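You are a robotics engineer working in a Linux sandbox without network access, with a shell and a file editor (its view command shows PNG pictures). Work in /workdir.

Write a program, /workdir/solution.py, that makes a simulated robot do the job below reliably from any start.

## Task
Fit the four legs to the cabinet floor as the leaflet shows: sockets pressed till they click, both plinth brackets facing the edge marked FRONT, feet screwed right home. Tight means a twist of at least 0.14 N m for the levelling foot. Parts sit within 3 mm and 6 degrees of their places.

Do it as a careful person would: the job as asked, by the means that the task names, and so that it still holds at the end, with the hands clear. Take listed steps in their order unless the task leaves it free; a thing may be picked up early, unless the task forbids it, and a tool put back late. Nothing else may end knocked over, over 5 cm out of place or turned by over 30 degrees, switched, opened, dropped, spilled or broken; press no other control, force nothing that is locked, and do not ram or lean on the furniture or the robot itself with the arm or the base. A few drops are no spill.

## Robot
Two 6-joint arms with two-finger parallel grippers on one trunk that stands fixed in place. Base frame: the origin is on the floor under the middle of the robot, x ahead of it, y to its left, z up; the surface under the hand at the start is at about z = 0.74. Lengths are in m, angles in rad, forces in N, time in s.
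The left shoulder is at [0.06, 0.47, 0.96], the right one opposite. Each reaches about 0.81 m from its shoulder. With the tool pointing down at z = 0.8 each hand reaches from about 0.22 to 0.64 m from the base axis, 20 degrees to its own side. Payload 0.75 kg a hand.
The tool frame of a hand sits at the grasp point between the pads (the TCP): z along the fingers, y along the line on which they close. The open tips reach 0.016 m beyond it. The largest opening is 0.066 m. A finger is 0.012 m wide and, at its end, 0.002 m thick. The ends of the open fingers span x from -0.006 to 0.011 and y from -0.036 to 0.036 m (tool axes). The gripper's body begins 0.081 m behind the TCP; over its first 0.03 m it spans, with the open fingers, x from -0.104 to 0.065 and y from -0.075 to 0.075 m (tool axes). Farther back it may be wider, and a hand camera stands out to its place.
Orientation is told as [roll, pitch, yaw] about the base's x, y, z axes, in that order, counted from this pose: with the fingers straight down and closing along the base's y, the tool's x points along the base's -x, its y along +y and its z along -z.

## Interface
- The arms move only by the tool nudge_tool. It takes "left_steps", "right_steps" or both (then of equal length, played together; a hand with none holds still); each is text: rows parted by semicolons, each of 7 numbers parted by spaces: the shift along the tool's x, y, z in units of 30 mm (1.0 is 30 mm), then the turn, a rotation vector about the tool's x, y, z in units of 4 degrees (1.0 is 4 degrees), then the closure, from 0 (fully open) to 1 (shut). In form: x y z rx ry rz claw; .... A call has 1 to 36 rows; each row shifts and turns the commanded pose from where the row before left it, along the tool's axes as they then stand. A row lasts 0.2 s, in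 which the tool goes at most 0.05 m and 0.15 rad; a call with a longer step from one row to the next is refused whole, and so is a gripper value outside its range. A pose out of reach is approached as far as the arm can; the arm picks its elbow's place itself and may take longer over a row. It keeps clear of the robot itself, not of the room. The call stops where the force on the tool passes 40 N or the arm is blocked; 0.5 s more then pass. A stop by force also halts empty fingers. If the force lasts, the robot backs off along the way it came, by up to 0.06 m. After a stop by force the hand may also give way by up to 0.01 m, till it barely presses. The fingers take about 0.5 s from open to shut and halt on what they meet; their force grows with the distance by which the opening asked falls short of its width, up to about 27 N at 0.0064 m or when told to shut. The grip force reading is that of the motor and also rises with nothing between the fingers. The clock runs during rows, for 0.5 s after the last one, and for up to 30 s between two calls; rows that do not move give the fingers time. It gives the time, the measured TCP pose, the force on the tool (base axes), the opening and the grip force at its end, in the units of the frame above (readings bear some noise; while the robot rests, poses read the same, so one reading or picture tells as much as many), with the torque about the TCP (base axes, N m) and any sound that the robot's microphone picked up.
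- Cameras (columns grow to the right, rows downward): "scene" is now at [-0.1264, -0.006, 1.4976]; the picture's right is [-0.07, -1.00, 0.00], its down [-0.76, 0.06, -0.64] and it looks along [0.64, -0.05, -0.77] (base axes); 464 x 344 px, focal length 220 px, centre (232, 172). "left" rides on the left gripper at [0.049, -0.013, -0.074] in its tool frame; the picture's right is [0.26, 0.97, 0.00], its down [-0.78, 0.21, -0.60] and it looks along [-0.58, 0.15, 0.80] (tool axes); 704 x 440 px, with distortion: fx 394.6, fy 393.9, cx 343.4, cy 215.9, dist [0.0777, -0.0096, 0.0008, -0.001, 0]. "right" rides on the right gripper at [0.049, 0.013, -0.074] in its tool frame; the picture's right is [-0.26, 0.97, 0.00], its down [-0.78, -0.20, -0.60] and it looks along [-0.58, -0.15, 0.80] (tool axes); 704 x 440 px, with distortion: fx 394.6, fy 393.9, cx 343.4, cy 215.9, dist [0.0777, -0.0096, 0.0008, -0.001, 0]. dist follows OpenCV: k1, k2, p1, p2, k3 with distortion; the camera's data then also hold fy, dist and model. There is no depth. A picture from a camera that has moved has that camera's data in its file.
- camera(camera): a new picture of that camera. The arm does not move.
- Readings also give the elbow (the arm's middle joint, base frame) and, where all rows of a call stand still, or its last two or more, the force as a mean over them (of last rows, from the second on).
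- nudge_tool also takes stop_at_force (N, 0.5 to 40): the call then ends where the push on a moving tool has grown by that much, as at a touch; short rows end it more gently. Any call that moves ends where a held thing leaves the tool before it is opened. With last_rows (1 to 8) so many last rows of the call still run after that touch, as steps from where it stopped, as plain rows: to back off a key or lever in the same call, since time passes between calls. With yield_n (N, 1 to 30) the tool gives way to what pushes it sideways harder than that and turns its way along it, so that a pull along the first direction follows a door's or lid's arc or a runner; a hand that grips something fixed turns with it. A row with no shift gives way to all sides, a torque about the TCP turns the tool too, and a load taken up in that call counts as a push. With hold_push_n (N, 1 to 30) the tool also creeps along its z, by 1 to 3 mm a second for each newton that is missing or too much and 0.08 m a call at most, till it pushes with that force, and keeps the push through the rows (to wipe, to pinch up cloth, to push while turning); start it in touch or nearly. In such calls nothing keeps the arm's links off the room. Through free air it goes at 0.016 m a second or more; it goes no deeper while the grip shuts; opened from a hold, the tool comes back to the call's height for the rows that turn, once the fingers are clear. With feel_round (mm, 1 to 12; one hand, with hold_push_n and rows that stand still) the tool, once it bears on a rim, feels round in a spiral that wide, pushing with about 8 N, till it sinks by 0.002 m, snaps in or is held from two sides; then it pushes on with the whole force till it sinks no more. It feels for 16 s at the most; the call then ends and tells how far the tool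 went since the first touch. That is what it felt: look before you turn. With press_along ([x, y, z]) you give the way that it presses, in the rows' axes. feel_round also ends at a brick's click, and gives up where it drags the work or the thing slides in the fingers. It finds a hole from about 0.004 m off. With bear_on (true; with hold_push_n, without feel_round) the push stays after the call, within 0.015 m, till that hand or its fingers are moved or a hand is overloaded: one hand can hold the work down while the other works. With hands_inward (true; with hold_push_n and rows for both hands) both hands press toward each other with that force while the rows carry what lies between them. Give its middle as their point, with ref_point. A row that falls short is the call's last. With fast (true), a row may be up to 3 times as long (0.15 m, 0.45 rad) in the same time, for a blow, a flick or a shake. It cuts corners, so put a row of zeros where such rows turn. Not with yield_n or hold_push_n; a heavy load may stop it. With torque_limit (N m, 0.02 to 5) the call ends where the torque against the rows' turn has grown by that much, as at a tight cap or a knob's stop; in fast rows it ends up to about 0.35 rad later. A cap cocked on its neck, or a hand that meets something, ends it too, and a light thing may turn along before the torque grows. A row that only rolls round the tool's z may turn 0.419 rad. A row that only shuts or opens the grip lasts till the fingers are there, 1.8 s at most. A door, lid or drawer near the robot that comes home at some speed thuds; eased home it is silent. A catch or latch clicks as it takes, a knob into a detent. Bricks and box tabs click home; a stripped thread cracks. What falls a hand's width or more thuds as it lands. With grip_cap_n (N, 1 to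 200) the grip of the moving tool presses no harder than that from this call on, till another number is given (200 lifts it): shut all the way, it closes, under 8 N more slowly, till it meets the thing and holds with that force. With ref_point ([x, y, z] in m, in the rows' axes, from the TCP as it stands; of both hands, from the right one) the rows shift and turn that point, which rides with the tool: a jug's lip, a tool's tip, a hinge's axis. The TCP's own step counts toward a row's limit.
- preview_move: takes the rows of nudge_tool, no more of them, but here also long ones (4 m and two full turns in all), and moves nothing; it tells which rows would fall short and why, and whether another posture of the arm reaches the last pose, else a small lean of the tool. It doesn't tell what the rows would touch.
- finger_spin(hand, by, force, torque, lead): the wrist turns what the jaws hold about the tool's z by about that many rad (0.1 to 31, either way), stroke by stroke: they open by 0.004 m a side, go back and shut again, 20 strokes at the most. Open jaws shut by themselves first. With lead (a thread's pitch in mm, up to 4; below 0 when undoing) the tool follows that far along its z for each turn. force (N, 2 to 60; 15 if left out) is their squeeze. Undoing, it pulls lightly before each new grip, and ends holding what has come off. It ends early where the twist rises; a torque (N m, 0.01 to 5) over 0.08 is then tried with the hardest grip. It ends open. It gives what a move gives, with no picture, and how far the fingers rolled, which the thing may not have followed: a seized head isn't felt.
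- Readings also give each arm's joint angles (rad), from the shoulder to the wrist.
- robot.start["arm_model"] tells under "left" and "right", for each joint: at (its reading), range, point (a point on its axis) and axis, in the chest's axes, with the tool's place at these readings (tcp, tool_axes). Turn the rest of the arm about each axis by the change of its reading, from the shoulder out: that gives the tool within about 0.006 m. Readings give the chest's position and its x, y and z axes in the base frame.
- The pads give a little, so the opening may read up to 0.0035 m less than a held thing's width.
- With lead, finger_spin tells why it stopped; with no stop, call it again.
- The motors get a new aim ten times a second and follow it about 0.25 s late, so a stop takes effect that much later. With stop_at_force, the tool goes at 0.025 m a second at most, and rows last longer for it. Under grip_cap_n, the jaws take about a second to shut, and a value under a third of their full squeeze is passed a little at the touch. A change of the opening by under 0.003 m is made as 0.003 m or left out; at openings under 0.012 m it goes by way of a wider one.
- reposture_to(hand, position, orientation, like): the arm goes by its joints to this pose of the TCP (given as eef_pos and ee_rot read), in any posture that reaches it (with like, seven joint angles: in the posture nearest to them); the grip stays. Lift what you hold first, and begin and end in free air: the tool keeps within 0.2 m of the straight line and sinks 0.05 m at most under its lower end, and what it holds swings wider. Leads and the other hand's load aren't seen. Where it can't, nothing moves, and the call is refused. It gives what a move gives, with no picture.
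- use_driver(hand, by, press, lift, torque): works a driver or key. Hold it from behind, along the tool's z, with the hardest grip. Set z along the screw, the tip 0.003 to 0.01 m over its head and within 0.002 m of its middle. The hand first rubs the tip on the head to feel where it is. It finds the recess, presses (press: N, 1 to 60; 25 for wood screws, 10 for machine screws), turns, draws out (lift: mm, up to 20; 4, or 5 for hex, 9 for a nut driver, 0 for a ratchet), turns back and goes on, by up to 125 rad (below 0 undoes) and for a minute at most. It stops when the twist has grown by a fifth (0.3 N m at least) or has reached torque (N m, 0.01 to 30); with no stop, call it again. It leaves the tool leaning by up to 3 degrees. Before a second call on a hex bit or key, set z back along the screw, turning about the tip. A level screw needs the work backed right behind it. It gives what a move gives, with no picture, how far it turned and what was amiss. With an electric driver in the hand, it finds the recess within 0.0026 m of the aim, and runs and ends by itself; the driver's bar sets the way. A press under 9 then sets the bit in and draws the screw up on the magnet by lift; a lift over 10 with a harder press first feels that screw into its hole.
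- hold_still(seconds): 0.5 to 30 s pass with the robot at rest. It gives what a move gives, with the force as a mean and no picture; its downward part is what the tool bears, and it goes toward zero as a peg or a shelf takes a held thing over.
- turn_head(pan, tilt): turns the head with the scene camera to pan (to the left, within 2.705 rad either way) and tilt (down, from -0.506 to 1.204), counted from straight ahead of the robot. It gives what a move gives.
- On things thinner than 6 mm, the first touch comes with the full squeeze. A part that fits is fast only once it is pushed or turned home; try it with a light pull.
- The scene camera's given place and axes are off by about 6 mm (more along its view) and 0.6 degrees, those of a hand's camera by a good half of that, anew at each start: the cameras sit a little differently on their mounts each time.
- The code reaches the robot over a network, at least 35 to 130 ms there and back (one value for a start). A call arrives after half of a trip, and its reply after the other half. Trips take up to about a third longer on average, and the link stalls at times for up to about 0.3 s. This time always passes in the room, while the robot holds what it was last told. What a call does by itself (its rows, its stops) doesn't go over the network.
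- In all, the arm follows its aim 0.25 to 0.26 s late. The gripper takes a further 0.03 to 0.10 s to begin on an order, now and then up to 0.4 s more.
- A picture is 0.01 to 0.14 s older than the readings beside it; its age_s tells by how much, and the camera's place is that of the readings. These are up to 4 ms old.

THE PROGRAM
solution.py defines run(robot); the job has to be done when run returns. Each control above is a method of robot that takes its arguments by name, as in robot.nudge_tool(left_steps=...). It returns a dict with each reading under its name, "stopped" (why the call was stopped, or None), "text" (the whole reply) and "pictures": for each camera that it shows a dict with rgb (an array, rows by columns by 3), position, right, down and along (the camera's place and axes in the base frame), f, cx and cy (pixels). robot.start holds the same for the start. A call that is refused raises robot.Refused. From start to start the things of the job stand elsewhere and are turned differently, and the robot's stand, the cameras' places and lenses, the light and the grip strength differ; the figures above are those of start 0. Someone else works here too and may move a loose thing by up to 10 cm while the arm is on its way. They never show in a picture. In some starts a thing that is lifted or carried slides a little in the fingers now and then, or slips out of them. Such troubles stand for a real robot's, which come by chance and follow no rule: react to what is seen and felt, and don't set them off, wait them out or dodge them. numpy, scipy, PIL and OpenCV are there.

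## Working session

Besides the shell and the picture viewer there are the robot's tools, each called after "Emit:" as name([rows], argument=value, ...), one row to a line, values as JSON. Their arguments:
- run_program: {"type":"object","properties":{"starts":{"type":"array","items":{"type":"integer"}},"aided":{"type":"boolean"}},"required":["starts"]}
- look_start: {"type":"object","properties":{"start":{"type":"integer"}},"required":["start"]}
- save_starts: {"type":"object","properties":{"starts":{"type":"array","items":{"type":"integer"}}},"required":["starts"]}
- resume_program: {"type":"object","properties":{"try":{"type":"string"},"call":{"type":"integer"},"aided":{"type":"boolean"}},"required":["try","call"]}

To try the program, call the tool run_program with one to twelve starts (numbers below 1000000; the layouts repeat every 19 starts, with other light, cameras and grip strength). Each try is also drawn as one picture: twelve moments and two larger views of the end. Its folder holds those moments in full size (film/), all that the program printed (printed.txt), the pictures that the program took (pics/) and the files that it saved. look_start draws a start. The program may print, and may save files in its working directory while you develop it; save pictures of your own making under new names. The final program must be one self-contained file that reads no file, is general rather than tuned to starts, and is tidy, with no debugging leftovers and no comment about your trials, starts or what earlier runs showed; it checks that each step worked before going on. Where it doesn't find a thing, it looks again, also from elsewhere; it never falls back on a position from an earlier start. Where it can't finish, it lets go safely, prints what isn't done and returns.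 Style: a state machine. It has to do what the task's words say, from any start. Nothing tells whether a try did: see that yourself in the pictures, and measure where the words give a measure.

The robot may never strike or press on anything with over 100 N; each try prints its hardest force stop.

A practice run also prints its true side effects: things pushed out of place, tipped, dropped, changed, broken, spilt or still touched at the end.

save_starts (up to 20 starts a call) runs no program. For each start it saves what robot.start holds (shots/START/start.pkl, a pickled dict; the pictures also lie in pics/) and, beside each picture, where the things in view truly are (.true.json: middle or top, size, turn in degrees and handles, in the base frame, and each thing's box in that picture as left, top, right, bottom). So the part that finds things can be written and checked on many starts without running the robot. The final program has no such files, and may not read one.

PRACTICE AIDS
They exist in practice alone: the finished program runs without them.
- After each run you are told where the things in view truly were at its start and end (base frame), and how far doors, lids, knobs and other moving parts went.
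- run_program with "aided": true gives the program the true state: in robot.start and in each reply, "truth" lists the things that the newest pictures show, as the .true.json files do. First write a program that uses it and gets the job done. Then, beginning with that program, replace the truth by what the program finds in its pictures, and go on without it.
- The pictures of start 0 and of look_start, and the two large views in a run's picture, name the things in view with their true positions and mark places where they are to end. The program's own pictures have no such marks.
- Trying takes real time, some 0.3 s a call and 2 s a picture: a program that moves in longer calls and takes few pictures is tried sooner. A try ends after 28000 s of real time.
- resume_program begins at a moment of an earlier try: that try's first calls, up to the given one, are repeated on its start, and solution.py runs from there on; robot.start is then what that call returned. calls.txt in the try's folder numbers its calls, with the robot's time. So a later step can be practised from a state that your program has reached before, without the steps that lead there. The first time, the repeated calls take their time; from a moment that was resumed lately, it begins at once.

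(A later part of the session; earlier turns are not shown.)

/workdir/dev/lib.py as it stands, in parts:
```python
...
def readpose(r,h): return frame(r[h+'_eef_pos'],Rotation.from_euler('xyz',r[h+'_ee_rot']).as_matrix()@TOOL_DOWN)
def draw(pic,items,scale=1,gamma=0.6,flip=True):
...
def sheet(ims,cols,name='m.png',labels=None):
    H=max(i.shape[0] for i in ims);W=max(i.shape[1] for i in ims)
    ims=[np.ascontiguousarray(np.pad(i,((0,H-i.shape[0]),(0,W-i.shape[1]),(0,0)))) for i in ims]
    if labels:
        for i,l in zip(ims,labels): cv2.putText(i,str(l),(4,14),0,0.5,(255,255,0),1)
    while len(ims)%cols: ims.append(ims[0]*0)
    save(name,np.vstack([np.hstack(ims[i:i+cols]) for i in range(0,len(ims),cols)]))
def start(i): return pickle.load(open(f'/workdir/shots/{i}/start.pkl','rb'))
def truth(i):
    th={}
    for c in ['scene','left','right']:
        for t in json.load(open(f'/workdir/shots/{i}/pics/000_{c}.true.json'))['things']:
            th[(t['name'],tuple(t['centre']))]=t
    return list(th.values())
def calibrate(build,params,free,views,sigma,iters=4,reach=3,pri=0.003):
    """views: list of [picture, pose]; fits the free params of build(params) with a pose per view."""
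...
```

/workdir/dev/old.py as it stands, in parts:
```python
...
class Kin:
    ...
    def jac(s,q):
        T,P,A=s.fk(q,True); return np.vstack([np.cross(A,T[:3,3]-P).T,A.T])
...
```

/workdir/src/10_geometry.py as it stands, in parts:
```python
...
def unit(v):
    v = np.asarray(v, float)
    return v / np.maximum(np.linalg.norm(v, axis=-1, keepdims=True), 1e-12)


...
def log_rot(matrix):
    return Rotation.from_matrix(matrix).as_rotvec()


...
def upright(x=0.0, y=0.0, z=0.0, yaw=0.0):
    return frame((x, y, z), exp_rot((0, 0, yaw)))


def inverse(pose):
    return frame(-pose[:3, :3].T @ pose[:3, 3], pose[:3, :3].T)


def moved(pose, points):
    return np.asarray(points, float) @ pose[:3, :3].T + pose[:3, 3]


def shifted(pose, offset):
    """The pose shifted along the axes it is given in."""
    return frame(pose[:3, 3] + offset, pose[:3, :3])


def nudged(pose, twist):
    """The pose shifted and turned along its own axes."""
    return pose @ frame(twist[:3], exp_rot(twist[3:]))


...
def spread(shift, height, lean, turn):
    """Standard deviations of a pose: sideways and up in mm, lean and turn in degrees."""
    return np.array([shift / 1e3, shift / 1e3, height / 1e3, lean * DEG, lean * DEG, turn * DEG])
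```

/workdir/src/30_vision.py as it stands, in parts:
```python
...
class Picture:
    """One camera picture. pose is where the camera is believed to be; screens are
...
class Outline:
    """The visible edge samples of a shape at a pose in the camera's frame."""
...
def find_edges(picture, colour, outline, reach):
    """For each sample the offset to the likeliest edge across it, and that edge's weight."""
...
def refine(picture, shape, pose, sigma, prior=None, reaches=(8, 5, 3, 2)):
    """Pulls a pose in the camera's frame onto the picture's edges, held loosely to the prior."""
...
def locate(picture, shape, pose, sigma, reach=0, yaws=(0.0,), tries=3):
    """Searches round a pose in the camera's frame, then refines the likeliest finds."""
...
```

View /workdir/tmp/m.png

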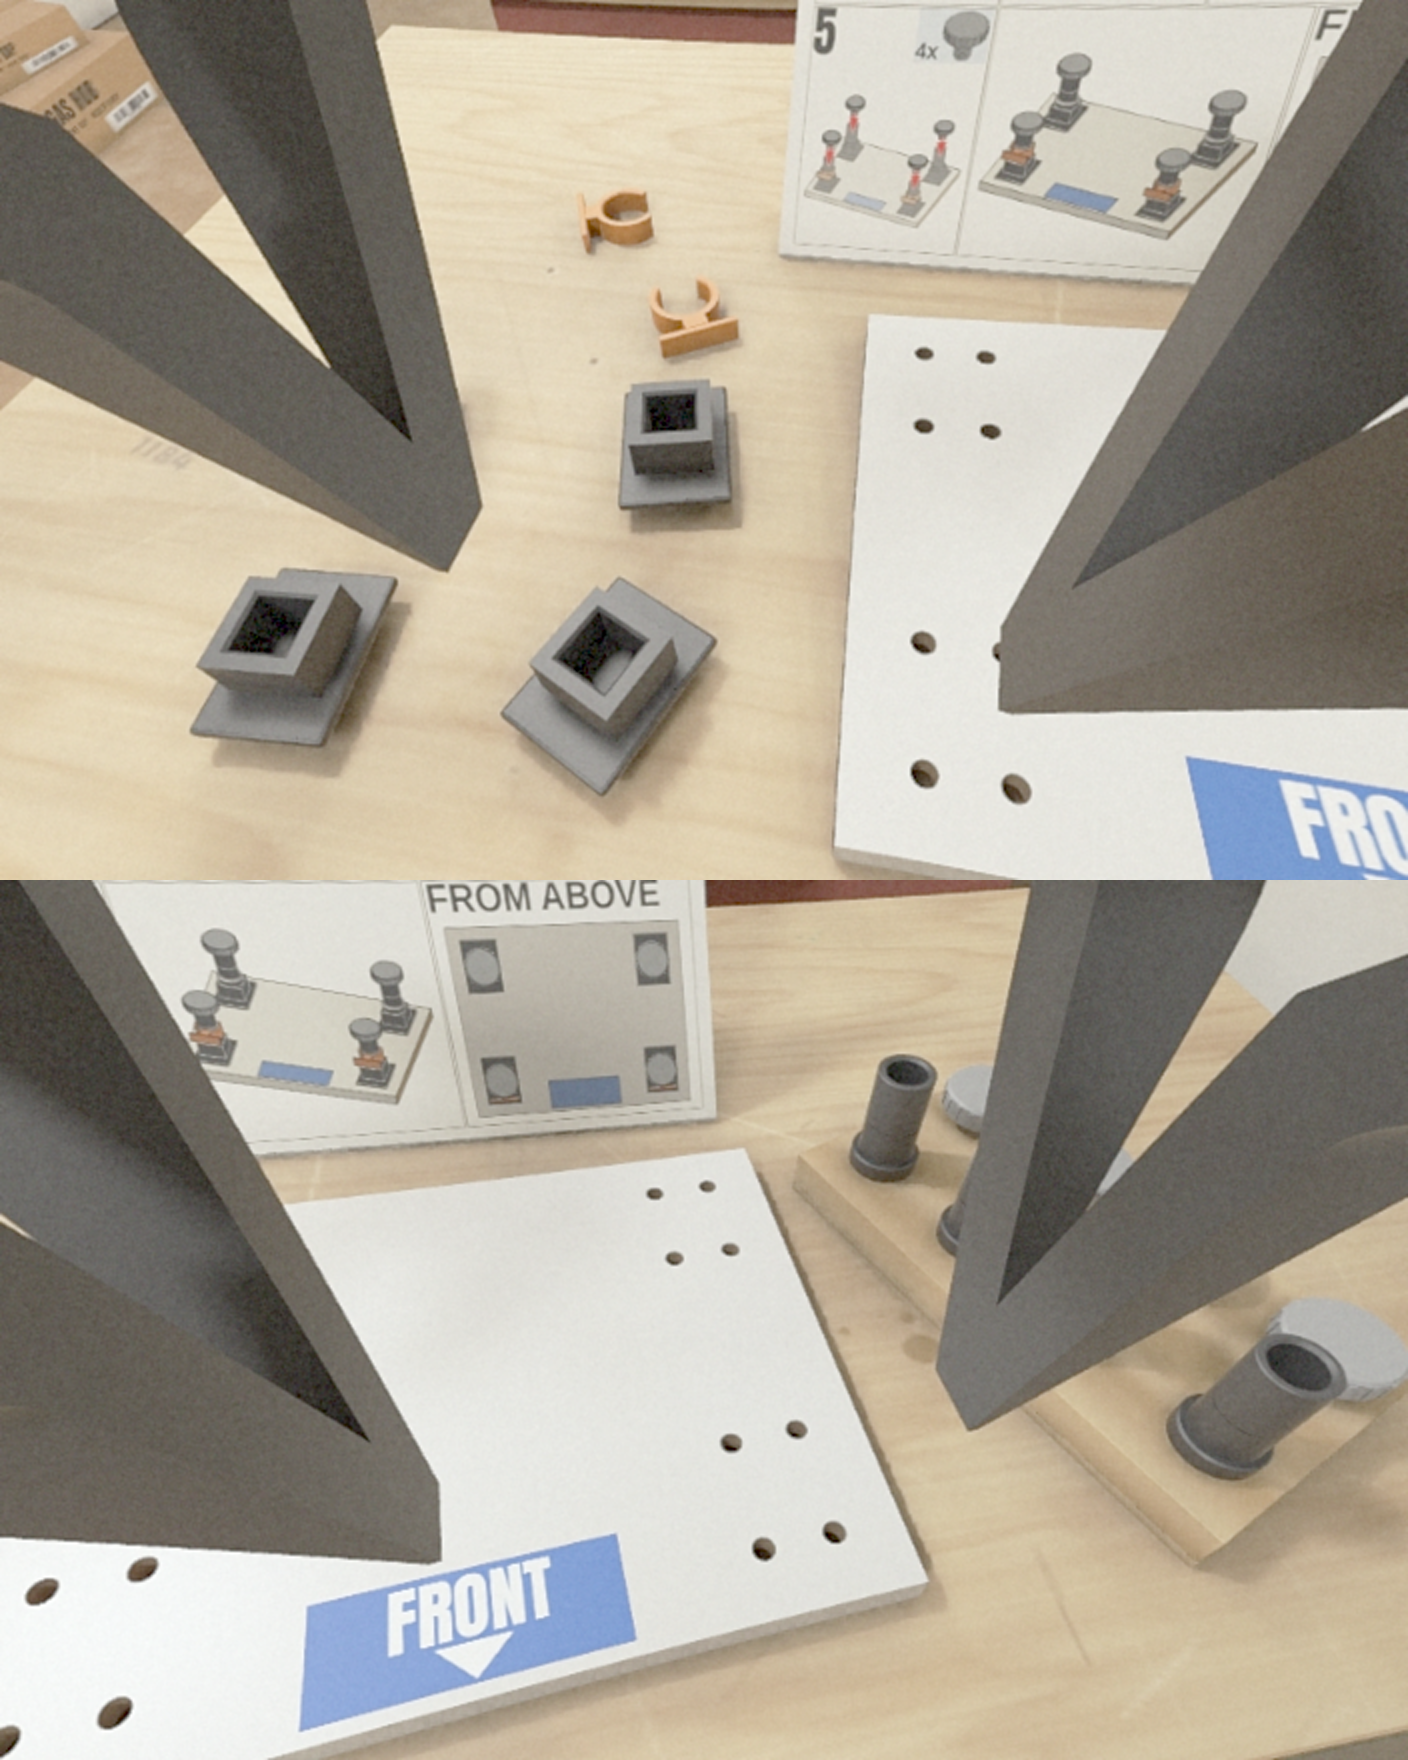

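```bash
cd /workdir; cat > tmp/f2.py <<'E'
import sys; sys.path.insert(0,'dev')
from old import *
def ray(pic,x,y):
    u=703-((x+0.5)/2-0.5); v=439-((y+0.5)/2-0.5)
    K=np.array([[pic.focal[0],0,pic.centre[0]],[0,pic.focal[1],pic.centre[1]],[0,0,1]])
    f=cv2.undistortPoints(np.array([[[u,v]]],float),K,pic.dist)[0,0]; return np.r_[f,1]
st=start(0)
for h,pts in (('left',[(1,447,570),(1,481,505),(1,340,0),(1,411,440),(1,0,290),(1,0,360),(-1,1000,708),(-1,1001,628),(-1,1361,0),(-1,1074,586),(-1,1408,708)]),
              ('right',[(1,440,1561-880),(1,440,1487-880),(1,92,0),(1,369,1441-880),(1,0,1536-880),(-1,972,1429-880),(-1,937,1366-880),(-1,1030,0),(-1,1001,1301-880),(-1,1408,1213-880)])):
    pic=Picture(st['pictures'][h]); m=inverse(readpose(st,h))@pic.pose
    for w,x,y in pts:
        r=m[:3,:3]@ray(pic,x,y); t=(w*0.033-m[1,3])/r[1]
        print(h,w,x,y,(m[:3,3]+t*r)*1e3)
for i in range(19):
    st=start(i)
    for h in ('left','right'):
        pic=Picture(st['pictures'][h]); m=inverse(readpose(st,h))@pic.pose
        if h=='left': print(i,m[:3,3]*1e3,log_rot(m[:3,:3])/DEG,pic.focal,pic.centre,st[h+'_opening'])
E
python3 tmp/f2.py
```

```text
left 1 447 570 [ 9.9281 33.     18.5546]
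left 1 481 505 [-0.1761 33.     18.3565]
left 1 340 0 [ -9.4644  33.     -42.3701]
left 1 411 440 [ 5.3438 33.     -3.3588]
left 1 0 290 [ 25.2818  33.     -42.1923]
left 1 0 360 [ 27.9265  33.     -39.3961]
left -1 1000 708 [ 15.6579 -33.       4.4457]
left -1 1001 628 [  6.7093 -33.       5.3836]
left -1 1361 0 [ -0.806  -33.     -53.4134]
left -1 1074 586 [ 12.7311 -33.     -15.8663]
left -1 1408 708 [ 32.9056 -33.     -45.9252]
right 1 440 681 [ 9.6167 33.     11.6453]
right 1 440 607 [-0.1996 33.     13.1953]
right 1 92 0 [ -6.5745  33.     -51.76  ]
right 1 369 561 [  6.7208  33.     -10.4564]
right 1 0 656 [ 30.6272  33.     -46.2267]
right -1 972 549 [  7.3987 -33.      16.3155]
right -1 937 486 [ -3.0514 -33.      16.7724]
right -1 1030 0 [-15.4265 -33.     -40.7128]
right -1 1001 421 [  2.6779 -33.      -4.4917]
right -1 1408 333 [ 26.8841 -33.     -41.4002]
0 [ 47.9546 -13.3912 -73.274 ] [-31.2151 -24.0422  72.4676] [394.6 393.9] [343.4 215.9] 0.066
1 [ 48.7498 -13.8671 -73.5308] [-31.2854 -23.8532  72.4415] [394.6 393.9] [343.4 215.9] 0.066
2 [ 49.0685 -13.9205 -73.3523] [-31.2064 -24.0487  72.3857] [394.6 393.9] [343.4 215.9] 0.066
3 [ 48.9405 -12.6241 -73.4571] [-31.1022 -23.9658  72.5038] [394.6 393.9] [343.4 215.9] 0.066
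4 [ 47.7362 -13.3644 -73.5689] [-31.2293 -24.0409  72.4497] [394.6 393.9] [343.4 215.9] 0.066
5 [ 47.6091 -13.3398 -73.5007] [-31.1422 -23.9962  72.4766] [394.6 393.9] [343.4 215.9] 0.0659
6 [ 48.549  -13.3983 -73.4382] [-31.0875 -23.9672  72.3795] [394.6 393.9] [343.4 215.9] 0.0661
7 [ 49.2825 -12.6215 -73.5737] [-31.1453 -23.9649  72.4131] [394.6 393.9] [343.4 215.9] 0.0661
8 [ 49.019  -13.2197 -73.346 ] [-31.1472 -23.965   72.3683] [394.6 393.9] [343.4 215.9] 0.0659
9 [ 48.477  -13.566  -73.5783] [-31.1965 -23.7792  72.3984] [394.6 393.9] [343.4 215.9] 0.066
10 [ 49.176  -12.4622 -73.6085] [-31.2795 -24.0773  72.4893] [394.6 393.9] [343.4 215.9] 0.066
11 [ 48.3694 -12.169  -73.7397] [-31.1049 -24.0564  72.4137] [394.6 393.9] [343.4 215.9] 0.0661
12 [ 48.592  -13.5461 -73.6884] [-31.1576 -23.9305  72.3756] [394.6 393.9] [343.4 215.9] 0.0659
13 [ 48.9715 -13.5185 -73.4473] [-31.2648 -23.9405  72.3526] [394.6 393.9] [343.4 215.9] 0.0659
14 [ 49.1721 -13.021  -73.3365] [-31.2281 -23.9623  72.4234] [394.6 393.9] [343.4 215.9] 0.066
15 [ 48.0718 -12.6603 -73.4311] [-31.2625 -23.9728  72.3738] [394.6 393.9] [343.4 215.9] 0.0661
16 [ 48.2081 -13.5429 -73.4974] [-31.1193 -23.9251  72.375 ] [394.6 393.9] [343.4 215.9] 0.0661
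17 [ 48.8679 -13.7704 -73.2847] [-31.1236 -24.0717  72.2944] [394.6 393.9] [343.4 215.9] 0.066
18 [ 48.7872 -12.745  -73.3236] [-31.171 -23.921  72.647] [394.6 393.9] [343.4 215.9] 0.066
```

```bash
cd /workdir; cat > tmp/f.py <<'E'
import sys; sys.path.insert(0,'dev')
from old import *
def fingers1(o=0.033,tx0=-0.006,tx1=0.006,tz=0.016,fx=-0.0137,fy=0.0,nx=0.02,ny=0.015,th=0.002,g=0.0,ix=0.02):
    s=Shape('black')
    for w in (1,-1):
        y=w*(o+g)
        zb=-0.035
        s.hull([(x,y+w*d,tz) for x in (tx0,tx1) for d in (0,th)]+[(fx,y+w*fy,zb),(ix,y+w*fy,zb),(nx,y+w*ny,zb),(fx,y+w*ny,zb)])
        s.line((tx0,y,tz),(tx1,y,tz),8)
        s.line((tx0,y,tz),(fx,y+w*fy,zb),30)
        s.line((tx1,y+w*th,tz),(nx,y+w*ny,zb),30)
        s.line((tx1,y,tz),(tx1,y+w*th,tz),2)
    return s
P=dict(tx0=-0.006,tx1=0.006,tz=0.016,fx=-0.0137,fy=0.0,nx=0.019,ny=0.019,th=0.0013,g=0.0)
views=[]
S=fingers1(**P)
def best(pic,m):
    fits=[locate(pic,S,shifted(m,m[:3,3]/np.linalg.norm(m[:3,3])*d),spread(4,4,1,1),reach=30,tries=3) for d in (-0.005,0,0.005)]
    return max(fits,key=lambda f:f.match*f.support)
for i in range(19):
    st=start(i)
    for h in ('left','right'):
        pic=Picture(st['pictures'][h]); m=inverse(pic.pose)@readpose(st,h)
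        views.append([pic,best(pic,m).pose,m,h])
for rep in range(4):
    P=calibrate(fingers1,P,['tx0','tx1','fx','fy','nx','ny','th','g'],views,spread(4,4,1,1),pri=0.002)
    S=fingers1(**P); E=[]
    for v in views:
        f=best(v[0],v[2]) if rep<2 else refine(v[0],S,v[1],spread(4,4,1,1),prior=v[2]); v[1]=f.pose; e=gap(v[2],f.pose); E.append(np.r_[e[:3]*1e3,e[3:]/DEG,f.match])
    E=np.array(E); print(E[::2].mean(0),E[1::2].mean(0),'\n',E.std(0),E[:,6].min())
print(E)
sheet([draw(v[0],[(S,v[1])],1) for v in views[:4]],2)
E
time python3 tmp/f.py
```

```text
rms 0.26 tx0=-4.87(0.62) tx1=5.84(0.59) fx=-14.60(0.85) fy=1.35(0.33) nx=19.72(0.61) ny=15.93(0.74) th=1.08(0.09) g=-0.79(0.23)
[ 3.7925 -1.5327 -3.2382 -1.2577  1.4207 -0.4537  0.8178] [ 3.0705  0.0408 -2.1781  1.447   1.3586  0.6906  0.7991] 
 [2.9273 2.5434 3.0502 1.3897 0.3356 0.6971 0.0739] 0.6144831605213792
rms 0.18 tx0=-3.62(0.61) tx1=5.97(0.58) fx=-15.90(0.78) fy=2.62(0.28) nx=19.02(0.60) ny=18.59(0.67) th=1.42(0.08) g=-1.32(0.23)
[ 3.7171 -1.4538 -3.1303 -0.7637  1.2831 -0.2743  0.8869] [ 3.2432 -0.1917 -2.7923  0.9295  1.2408  0.4109  0.8839] 
 [2.9735 2.3166 3.1008 0.895  0.2789 0.4502 0.1046] 0.6436398298694158
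rms 0.16 tx0=-3.21(0.61) tx1=6.36(0.58) fx=-17.02(0.77) fy=3.31(0.27) nx=18.79(0.60) ny=20.07(0.66) th=1.42(0.07) g=-1.38(0.23)
[ 3.4783 -1.3441 -3.3755 -0.5006  1.1035 -0.1483  0.9028] [ 3.1399 -0.3914 -3.4175  0.6492  1.0892  0.2244  0.9197] 
 [3.0132 2.2408 3.3968 0.6323 0.2465 0.3433 0.0839] 0.6519399246801237
rms 0.16 tx0=-2.93(0.61) tx1=6.61(0.58) fx=-17.75(0.76) fy=3.74(0.26) nx=18.64(0.60) ny=20.91(0.64) th=1.42(0.07) g=-1.41(0.23)
[ 3.3212 -1.28   -3.4897 -0.335   0.945  -0.0705  0.9053] [ 2.9834 -0.4585 -3.5354  0.4697  0.9316  0.1398  0.9215] 
 [3.0164 2.2361 3.3988 0.4745 0.2249 0.3129 0.0847] 0.6504314465816085
[[  6.5299  -2.6909  -5.354    0.0296   1.0294  -0.1528   0.9847]
 [  2.4894   1.5616  -3.8468   0.4654   0.9904   0.2877   0.9481]
 [ -1.1935   0.3285   0.3578  -0.5848   0.6345  -0.1835   0.9375]
 [  6.655    0.372   -8.5813   0.1423   0.8897  -0.139    0.9241]
 [  5.9111  -3.3701  -3.6123  -0.4172   0.8196   0.0874   0.8934]
 [ -3.7842  -3.2015   5.4715   0.4429   0.6222   0.2771   0.9911]
 [  8.9279  -0.5046  -5.238   -0.2799   1.2175   0.0847   0.9929]
 [  3.1887  -0.8258  -4.8678   0.4837   0.9689   0.3538   0.9892]
 [  2.3489  -1.7593  -6.6798  -0.1568   0.9847  -0.0141   0.943 ]
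 [  1.4408  -3.9023  -1.9111   0.855    1.0716   0.1085   0.8053]
 [  2.8882  -2.4078  -3.706    0.0215   0.8058  -0.1427   0.905 ]
 [  3.9106  -0.7141 -10.5748   0.4643   1.1975   0.0515   0.9739]
 [  2.3224   1.3826  -2.1906  -0.518    1.1112  -0.1512   0.9008]
 [  4.7983   0.3866  -3.196    0.8271   0.9505  -0.2736   0.9933]
 [  5.7514  -4.7308  -7.5734  -0.1344   1.0829   0.2255   0.8995]
 [  3.4097   3.5687   2.2182   0.352    1.27     0.2307   0.8723]
 [  3.0936  -4.5943  -2.262   -0.3264   0.6837  -0.4139   0.6945]
 [  3.3288  -2.6592  -0.34     1.1519   0.664   -0.0525   0.8528]
 [  1.5445  -2.0478  -2.6296  -0.5949   0.9904  -1.2796   0.6567]
 [  0.4538  -4.2355  -0.0396   0.6087   1.139   -0.0177   0.9886]
 [  1.8476   1.0193  -1.0184  -0.6549   0.6606   0.1953   0.9802]
 [ -1.8965   2.2641   0.7292   0.2179   0.5349   0.2662   0.8873]
 [  3.8604   1.2603  -3.5528  -0.4394   0.9634  -0.2969   0.9131]
 [  5.4462   3.2337  -9.041    0.2217   1.246   -0.1757   0.9034]
 [  2.0817  -1.7393  -0.2685  -0.0406   1.3325   0.0859   0.9499]
 [  1.3901   0.2378  -7.8396   0.1222   0.4448   0.7502   0.6504]
 [ -5.1399   1.2923  -1.2174  -0.4413   0.5039  -0.0403   0.9476]
 [  4.8832  -2.8036  -6.5981   0.5387   0.9537   0.5164   0.9951]
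 [  8.305    0.0787  -3.1116  -0.4468   1.1582  -0.0195   0.9022]
 [  1.0046  -2.3188  -1.0445   0.7175   0.7625   0.0046   0.9106]
 [ -0.4509   3.1202  -3.9776  -0.6808   0.8324   0.419    0.9729]
 [  7.0126   0.3746  -6.6967   0.0321   1.2304   0.0962   0.9698]
 [  3.54    -3.2394  -6.5489  -0.2003   1.1004   0.1574   0.8794]
 [  4.544   -0.3055  -4.7311   0.53     0.8687   0.0391   0.9331]
 [  5.9541  -3.3215  -2.1528  -0.0118   1.0098   0.0337   0.9279]
 [  5.9112  -0.4425  -7.5349   0.35     1.073    0.1245   0.9956]
 [  4.9804  -2.3959  -5.5692  -0.4884   1.0338   0.0654   0.9195]
 [  2.4991   0.6975   1.2525   0.4018   0.8235   0.2087   0.9238]]
real	0m17.482s
user	0m17.269s
sys	0m0.337s
```

View /workdir/tmp/m.png

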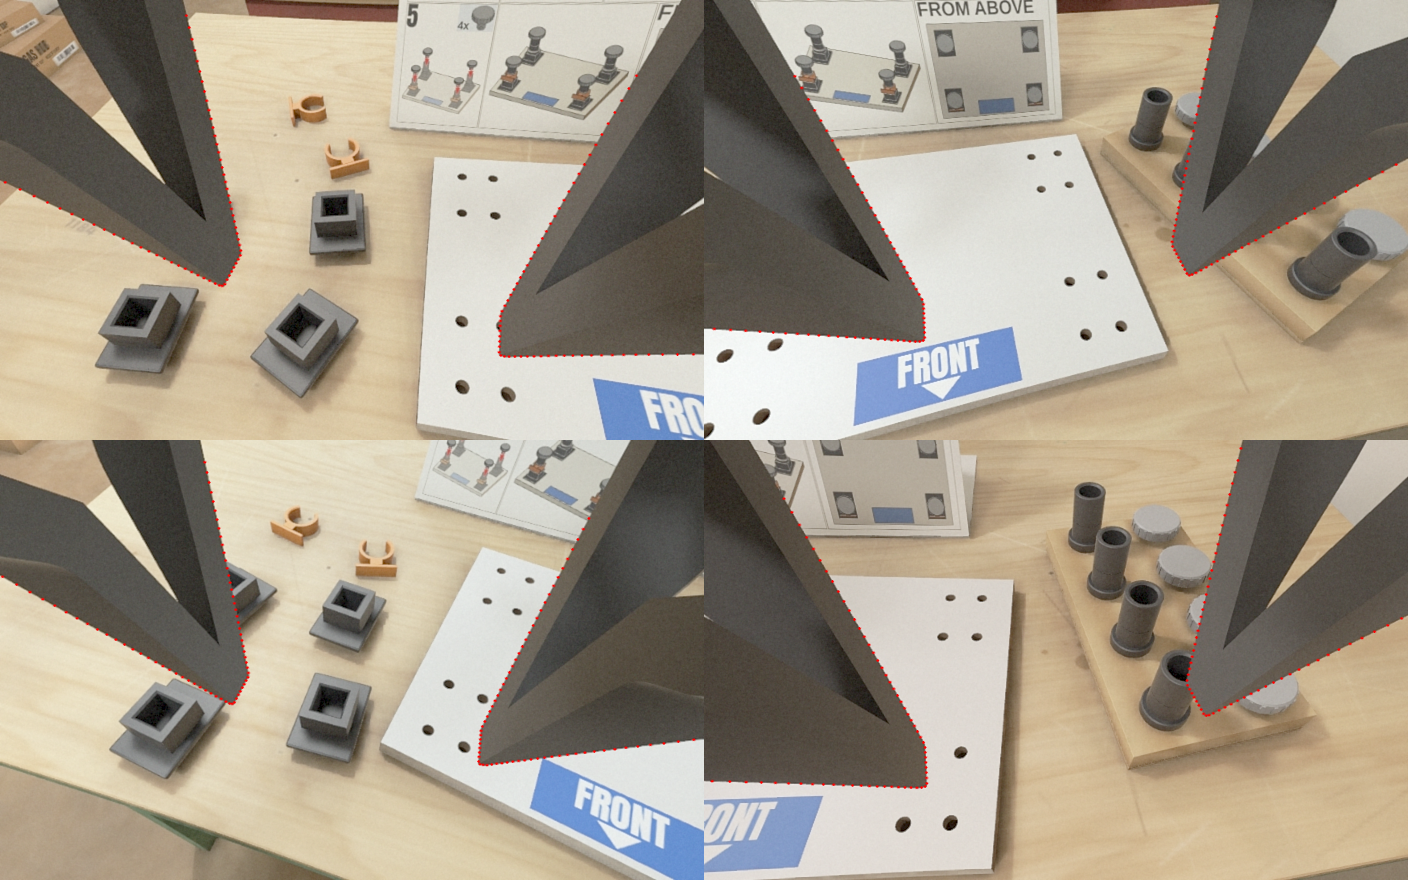

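```bash
cd /workdir; cat > tmp/f3.py <<'E'
import sys; sys.path.insert(0,'dev')
from old import *
from scipy.sparse import lil_matrix
zb=-0.035
def lines(o,tx0,tx1,tz,fx,fy,nx,ny,th,g):
    L=[]
    for w in (1,-1):
        y=w*(o+g)
        L+=[((tx0,y,tz),(tx1,y,tz)),((tx0,y,tz),(fx,y+w*fy,zb)),((tx1,y+w*th,tz),(nx,y+w*ny,zb))]
    return np.array(L)
def fingers1(o=0.033,**P):
    s=Shape('black'); L=lines(o,**P); 
    for w,l in zip((1,-1),(L[:3],L[3:])):
        pts=l.reshape(-1,3)
        s.hull(np.vstack([pts,[[P['tx0'],pts[4,1],P['tz']],[P['fx'],pts[5,1],zb],[P['nx'],pts[3,1],zb]]]))
        for (a,b),n in zip(l,(8,30,30)): s.line(a,b,n)
    return s
ids=np.repeat(np.arange(6),[8,30,30]*2)
P=dict(tx0=-0.0029,tx1=0.0066,tz=0.016,fx=-0.01775,fy=0.0037,nx=0.0186,ny=0.0209,th=0.0014,g=-0.0014)
S=fingers1(**P)
def best(pic,m,S):
    fits=[locate(pic,S,shifted(m,m[:3,3]/np.linalg.norm(m[:3,3])*d),spread(4,4,1,1),reach=30,tries=3) for d in (-0.008,-0.003,0.002)]
    return max(fits,key=lambda f:f.match*f.support)
def meas(pic,S,pose):
    o=Outline(pic,S,pose); off,w=find_edges(pic,'black',o,2); k=(w>0.8)&(np.abs(off)<1.5)
    px=(o.pixels+o.normals*off[:,None])[k]
    K=np.array([[pic.focal[0],0,pic.centre[0]],[0,pic.focal[1],pic.centre[1]],[0,0,1]])
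    f=cv2.undistortPoints(px.reshape(-1,1,2),K,pic.dist)[:,0]
    return np.c_[f,np.ones(len(f))],ids[o.index[k]]
G={}
nom={h:np.mean([inverse(readpose(start(i),h))@Picture(start(i)['pictures'][h]).pose for i in range(19)],0) for h in ('left','right')}
print(nom)
for i in range(19):
    st=start(i)
    for h in ('left','right'):
        pic=Picture(st['pictures'][h]); m=inverse(nom[h]); f=best(pic,m,S)
        G[i,h]=dict(pose=f.pose,V=[(0.033,)+meas(pic,S,f.pose)],pics=[(0.033,pic)])
for i in (1,5,10):
    L=pickle.load(open(f'runs/007_start{i}/log.pkl','rb'))
    for h in ('left','right'):
        for e in [e for e in L if e['h']==h][-5:]:
            o=e['r'][h+'_opening']/2; pic=Picture(e['pic']); 
            if o<0.006: continue
            S2=fingers1(o,**P); f=refine(pic,S2,G[i,h]['pose'],spread(3,3,1,1),reaches=(8,5,3,2))
            print(i,h,o,f.match,gap(G[i,h]['pose'],f.pose)*1e3)
            if f.match>0.6: G[i,h]['V'].append((o,)+meas(pic,S2,f.pose)); G[i,h]['pics'].append((o,pic))
keys=list(G); names=['tx0','tx1','tz','fx','fy','nx','ny','th','g']
def resid(x):
    Pp=dict(zip(names,x[:9])); out=[(x[:9]-np.array([-0.006,0.006,0.016,-0.018,0,0.02,0.02,0.0015,0]))/0.004]
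    for n,k in enumerate(keys):
        tw=x[9+6*n:15+6*n]; T=inverse(nudged(nom[k[1]],tw))
        out.append(tw/spread(2.5,2.5,0.35,0.35))
        for o,rays,idx in G[k]['V']:
            L=moved(T,lines(o,**Pp)); N=unit(np.cross(L[:,0],L[:,1])); N/=np.linalg.norm(N[:,:2],axis=1,keepdims=True)
            out.append(np.sum(N[idx]*rays,1)*394/1.0)
    return np.concatenate(out)
x=np.r_[[P[n] for n in names],np.concatenate([gap(nom[k[1]],inverse(G[k]['pose'])) for k in keys])]
r=least_squares(resid,x,x_scale=1e-3,loss='soft_l1',f_scale=2.5,max_nfev=30)
x=r.x; print(dict(zip(names,(x[:9]*1e3).round(2))),np.sqrt(np.mean(r.fun**2)))
print(np.sqrt(np.diag(np.linalg.inv(r.jac.T@r.jac)))[:15]*1e3)
T=x[9:].reshape(-1,6)*np.r_[[1e3]*3,[1/DEG]*3]; print(T[::2].mean(0),T[1::2].mean(0),T.std(0))
pickle.dump((dict(zip(names,x[:9])),{k:nudged(nom[k[1]],x[9+6*n:15+6*n]) for n,k in enumerate(keys)},nom),open('tmp/fingerfit.pkl','wb'))
E
time python3 tmp/f3.py
```

```text
{'left': array([[ 0.2563, -0.7755, -0.5769,  0.0486],
       [ 0.9666,  0.2055,  0.1532, -0.0132],
       [-0.0003, -0.5969,  0.8023, -0.0735],
       [ 0.    ,  0.    ,  0.    ,  1.    ]]), 'right': array([[-0.2557, -0.7756, -0.5771,  0.0488],
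       [ 0.9667, -0.2056, -0.1521,  0.0125],
       [-0.0007, -0.5968,  0.8024, -0.0739],
       [ 0.    ,  0.    ,  0.    ,  1.    ]])}
1 left 0.0251 0.9041584695276532 [ 0.7487 -0.1529 -1.6152 -2.1282 -3.2589 -0.7992]
1 left 0.0165 0.7810441142307569 [  2.5585  -0.8377  -5.3245 -13.3744  -3.615  -12.1942]
1 left 0.0079 0.46886179041305015 [ 0.287  -0.1909  1.1243 -6.0686 -8.4812  1.9078]
1 left 0.03285 0.955822492747198 [-0.0246  0.0084  0.0875 -0.6105 -0.4721 -0.8486]
1 right 0.0251 0.9490576707278989 [ 0.5985  0.1006 -1.4054  3.7157 -3.5212  0.1113]
1 right 0.0165 0.8045155705151947 [ 2.2353  0.6697 -5.1359 13.037  -2.9795  7.2677]
1 right 0.0086 0.6498174514654613 [ 4.4007  1.4179 -9.7903  7.9127 -7.8835  4.146 ]
1 right 0.033 0.9807460100629194 [ 0.0143 -0.0414 -0.043   1.2045 -0.6138 -0.5579]
5 left 0.025 0.9316840096157443 [ 0.8519 -0.1825 -1.962  -2.9851 -1.5959 -0.7948]
5 left 0.01655 0.7938681352901609 [  2.3035  -0.6417  -5.2206 -11.052   -3.1002  -6.1872]
5 left 0.00845 0.5381362159190511 [  2.3061  -1.28    -4.3953  -7.0887  -7.0561 -17.8198]
5 left 0.03275 0.9950046211176548 [ 0.0744 -0.0194 -0.1587 -1.2556  1.3642 -0.85  ]
5 right 0.025 0.9240240915434392 [ 0.8695  0.1693 -1.9955  4.3184 -4.0512  0.6058]
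5 right 0.01655 0.8518886804856979 [ 2.4875  0.6593 -5.4578 10.4954 -5.601   4.6867]
5 right 0.008 0.5009908966271978 [ 2.5104  1.2749 -4.5645  5.8075 -9.8731 15.8084]
5 right 0.03295 0.9772950849081263 [ 0.0923 -0.004  -0.2363  0.0572 -0.4254 -0.616 ]
10 left 0.02505 0.8825780037752622 [ 0.8517 -0.1375 -1.9273  0.2829 -2.3826  2.4573]
10 left 0.0165 0.7747831720785248 [  2.5358  -0.8121  -5.5754 -11.9428  -2.9432  -7.5146]
10 left 0.008 0.508250890249409 [  2.0536  -1.2759  -3.5811  -7.0439  -7.1565 -17.9276]
10 left 0.03285 0.9423636855224696 [ 0.0438  0.0238 -0.0798 -1.6772 -0.2251  0.1354]
10 right 0.02505 0.9256226599405705 [ 0.9226  0.1343 -2.1302  2.5894 -4.0295  0.4205]
10 right 0.0165 0.7948705811481546 [ 2.6475  0.7138 -5.6319 13.6927 -5.5279 12.0238]
10 right 0.0085 0.551709662367391 [ 1.9017  1.0225 -2.9895  3.4942 -9.5153 19.131 ]
10 right 0.033 0.987707465417966 [-0.0045 -0.0162 -0.1068  0.2082 -1.4807 -0.223 ]
{'tx0': np.float64(-1.18), 'tx1': np.float64(8.5), 'tz': np.float64(15.35), 'fx': np.float64(-19.2), 'fy': np.float64(4.96), 'nx': np.float64(18.79), 'ny': np.float64(23.75), 'th': np.float64(2.16), 'g': np.float64(-0.07)} 0.2508796119888412
[0.4629 0.4628 0.4917 0.5116 0.0755 0.4536 0.2643 0.1396 0.0312 0.2435 0.4509 0.5028 2.1167 2.2167 0.7335]
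[ 0.0543  0.0779  0.19   -0.0473  0.1971 -0.0703] [ 1.1986 -0.3245 -0.7975 -0.0005 -0.0549  0.0334] [1.7799 2.3145 4.5107 0.1773 0.1985 0.2207]
real	0m15.077s
user	0m16.398s
sys	0m0.775s
```

```bash
cd /workdir; sed -i 's/out.append(tw\/spread(2.5,2.5,0.35,0.35))/out.append(tw\/spread(2.2,4.5,0.25,0.25))/; s/0.0015,0\]))\/0.004\]/0.0015,0]))\/np.array([4,4,0.1,4,4,4,4,4,0.05])*1e3]/' tmp/f3.py; python3 tmp/f3.py | tail -3; python3 - <<'E'
import sys; sys.path.insert(0,'dev')
from lib import *
L=pickle.load(open('runs/005_start0/log.pkl','rb'))
def crop(i,x0,y0,w,h,s,g=0.45):
    im=(255*(np.asarray(L[i]['pic']['rgb'])/255.)**g).astype(np.uint8)[::-1,::-1]
    return cv2.resize(np.ascontiguousarray(im[y0:y0+h,x0:x0+w]),None,fx=s,fy=s,interpolation=cv2.INTER_CUBIC)
sheet([crop(5,170,110,350,330,2),crop(4,200,0,175,165,4),crop(10,230,70,233,160,3),crop(12,220,100,233,160,3)],2)
E
```

```text
{'tx0': np.float64(-1.43), 'tx1': np.float64(8.26), 'tz': np.float64(15.99), 'fx': np.float64(-19.57), 'fy': np.float64(4.97), 'nx': np.float64(18.71), 'ny': np.float64(23.91), 'th': np.float64(2.15), 'g': np.float64(-0.04)} 0.24067376819108874
[0.4522 0.4538 0.0991 0.4635 0.058  0.4481 0.1788 0.1373 0.0264 0.2336 0.3771 0.3051 1.9341 2.0942 0.7163]
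[ 0.0711 -0.0699  0.7567 -0.0335  0.1543 -0.0742] [ 1.212  -0.4778 -0.2293  0.0103 -0.0294  0.0382] [1.7766 2.3095 4.5157 0.1677 0.1659 0.2197]
```

View /workdir/tmp/m.png

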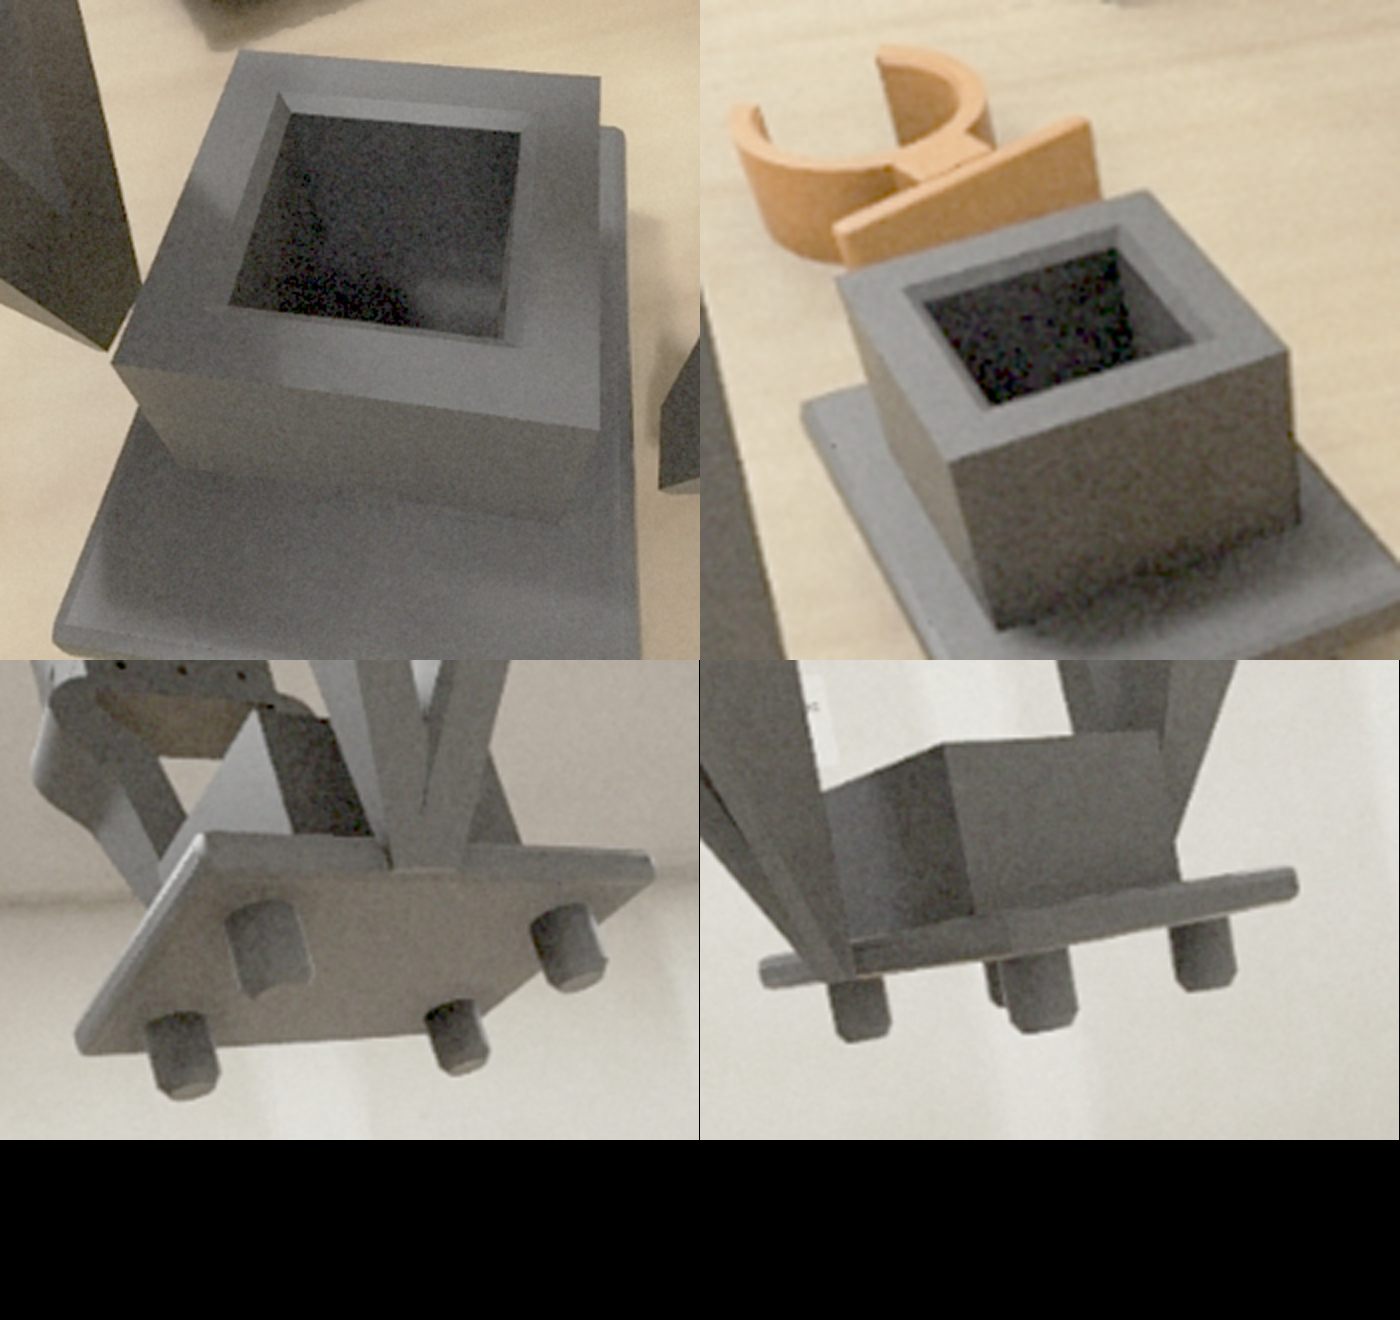

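```bash
cd /workdir; cat > dev/parts.py <<'E'
from old import *
FP=dict(tx0=-0.0014,tx1=0.0083,tz=0.016,fx=-0.0196,fy=0.005,nx=0.0187,ny=0.0239,th=0.0021)
def fmask(o):
    s=Shape('black')
    for w in (1,-1):
        tip=np.array([(x,w*(o+d),0.016) for x in (-0.0014,0.0083) for d in (0,0.0021)])
        base=np.array([(-0.0196,w*(o+0.005),-0.035),(-0.0196,w*(o+0.0239),-0.035),(0.0187,w*(o+0.005),-0.035),(0.0187,w*(o+0.0239),-0.035)])
        s.hull(np.vstack([tip,tip+(base-tip)*1.6]))
    return s
FIT=pickle.load(open('/workdir/tmp/fingerfit.pkl','rb'))
def view(e,st=0):
    pic=Picture(e['pic']); h=e['h']
    pic.screens=[(fmask(e['r'][h+'_opening']/2),inverse(FIT[1][st,h]),0.001)]
    return pic
def socket0(a=0.038,b=0.028,pt=0.005,bx=0.021,by=0.021,bh=0.029,px=0.0125,py=0.0125,ch=0.002,cd=0.002,pr=0.0044,pl=0.012,pc=0.002,e=0.0005):
    s=Shape('black')
    s.box((-a,a),(-b,b),(e,pt-e),(24,18,0))
    s.box((-bx,bx),(-by,by),(pt,bh),(16,16,8))
    s.rectangle((-px,px),(-py,py),bh,(10,10))
    for c in (1,-1):
        for d in (1,-1):
            s.cylinder(pr,(-pl+pc,0),(0,4),(c*0.026,d*0.016),rims=())
            s.cylinder(pr-0.0012,(-pl,-pl+pc),(10,0),(c*0.026,d*0.016),rims=(0,))
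    return s
E
cat > tmp/s.py <<'E'
import sys; sys.path.insert(0,'dev')
from parts import *
L=pickle.load(open('runs/005_start0/log.pkl','rb'))
T=[t for t in truth(0) if t['name']=='leg socket']; print(T[0])
S=socket0(); views=[]
for i in (0,1,3,4,5):
    pic=view(L[i])
    for t in T:
        W=upright(t['centre'][0],t['centre'][1],0.752,(t['yaw']+90)*DEG) if 'yaw' in t else None
        p=inverse(pic.pose)@W
        if len(Outline(pic,S,p).points)<60: continue
        f=locate(pic,S,p,spread(15,15,5,6),reach=60,tries=3); print(i,t['centre'],f.match,f.support)
        if f.match>0.4: views.append([pic,f.pose])
pickle.dump(views,open('tmp/sv.pkl','wb'))
sheet([draw(v[0],[(S,v[1])],1) for v in views],3)
E
python3 -c "
import sys; sys.path.insert(0,'dev')
from lib import *
print(truth(0)[:3])"
```

```text
[{'name': 'cabinet floor', 'centre': [0.504, -0.067, 0.749], 'size': [0.364, 0.28, 0.018], 'yaw': -87.0, 'tilt': 0, 'foot_top_z': [0.74, 0.758], 'box': [238, -20, 721, 311]}, {'name': 'leg tube', 'centre': [0.407, -0.402, 0.788], 'size': [0.04, 0.04, 0.085], 'yaw': -68.0, 'tilt': 0, 'foot_top_z': [0.746, 0.831], 'box': [30, 138, 121, 214]}, {'name': 'leg tube', 'centre': [0.477, -0.374, 0.788], 'size': [0.04, 0.04, 0.085], 'yaw': -68.0, 'tilt': 0, 'foot_top_z': [0.746, 0.831]}]
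```

```bash
cd /workdir; python3 tmp/s.py
```

```text
{'name': 'leg socket', 'centre': [0.402, 0.206, 0.76], 'size': [0.056, 0.076, 0.041], 'yaw': -114.0, 'tilt': 0, 'foot_top_z': [0.74, 0.781]}
0 [0.402, 0.206, 0.76] 0.8229597937955265 107.40788982137303
0 [0.527, 0.21, 0.76] 0.6228285180787885 123.26646826460836
0 [0.508, 0.352, 0.76] 0.6243011090352985 145.9223465092457
1 [0.402, 0.206, 0.76] 0.6682639974965346 156.52316777264298
1 [0.508, 0.352, 0.76] 0.4320927164136707 74.8309484104926
3 [0.402, 0.206, 0.76] 0.8936667612966103 108.08008250474481
3 [0.527, 0.21, 0.76] 0.7926071830773728 187.52748218760186
4 [0.402, 0.206, 0.76] 0.8861010385041842 112.26034217209202
4 [0.527, 0.21, 0.76] 0.7029553590659365 164.63115200037578
5 [0.402, 0.206, 0.76] 0.5334998730124649 86.43553443474133
5 [0.527, 0.21, 0.76] 0.5145870601113198 83.64996939906463
```

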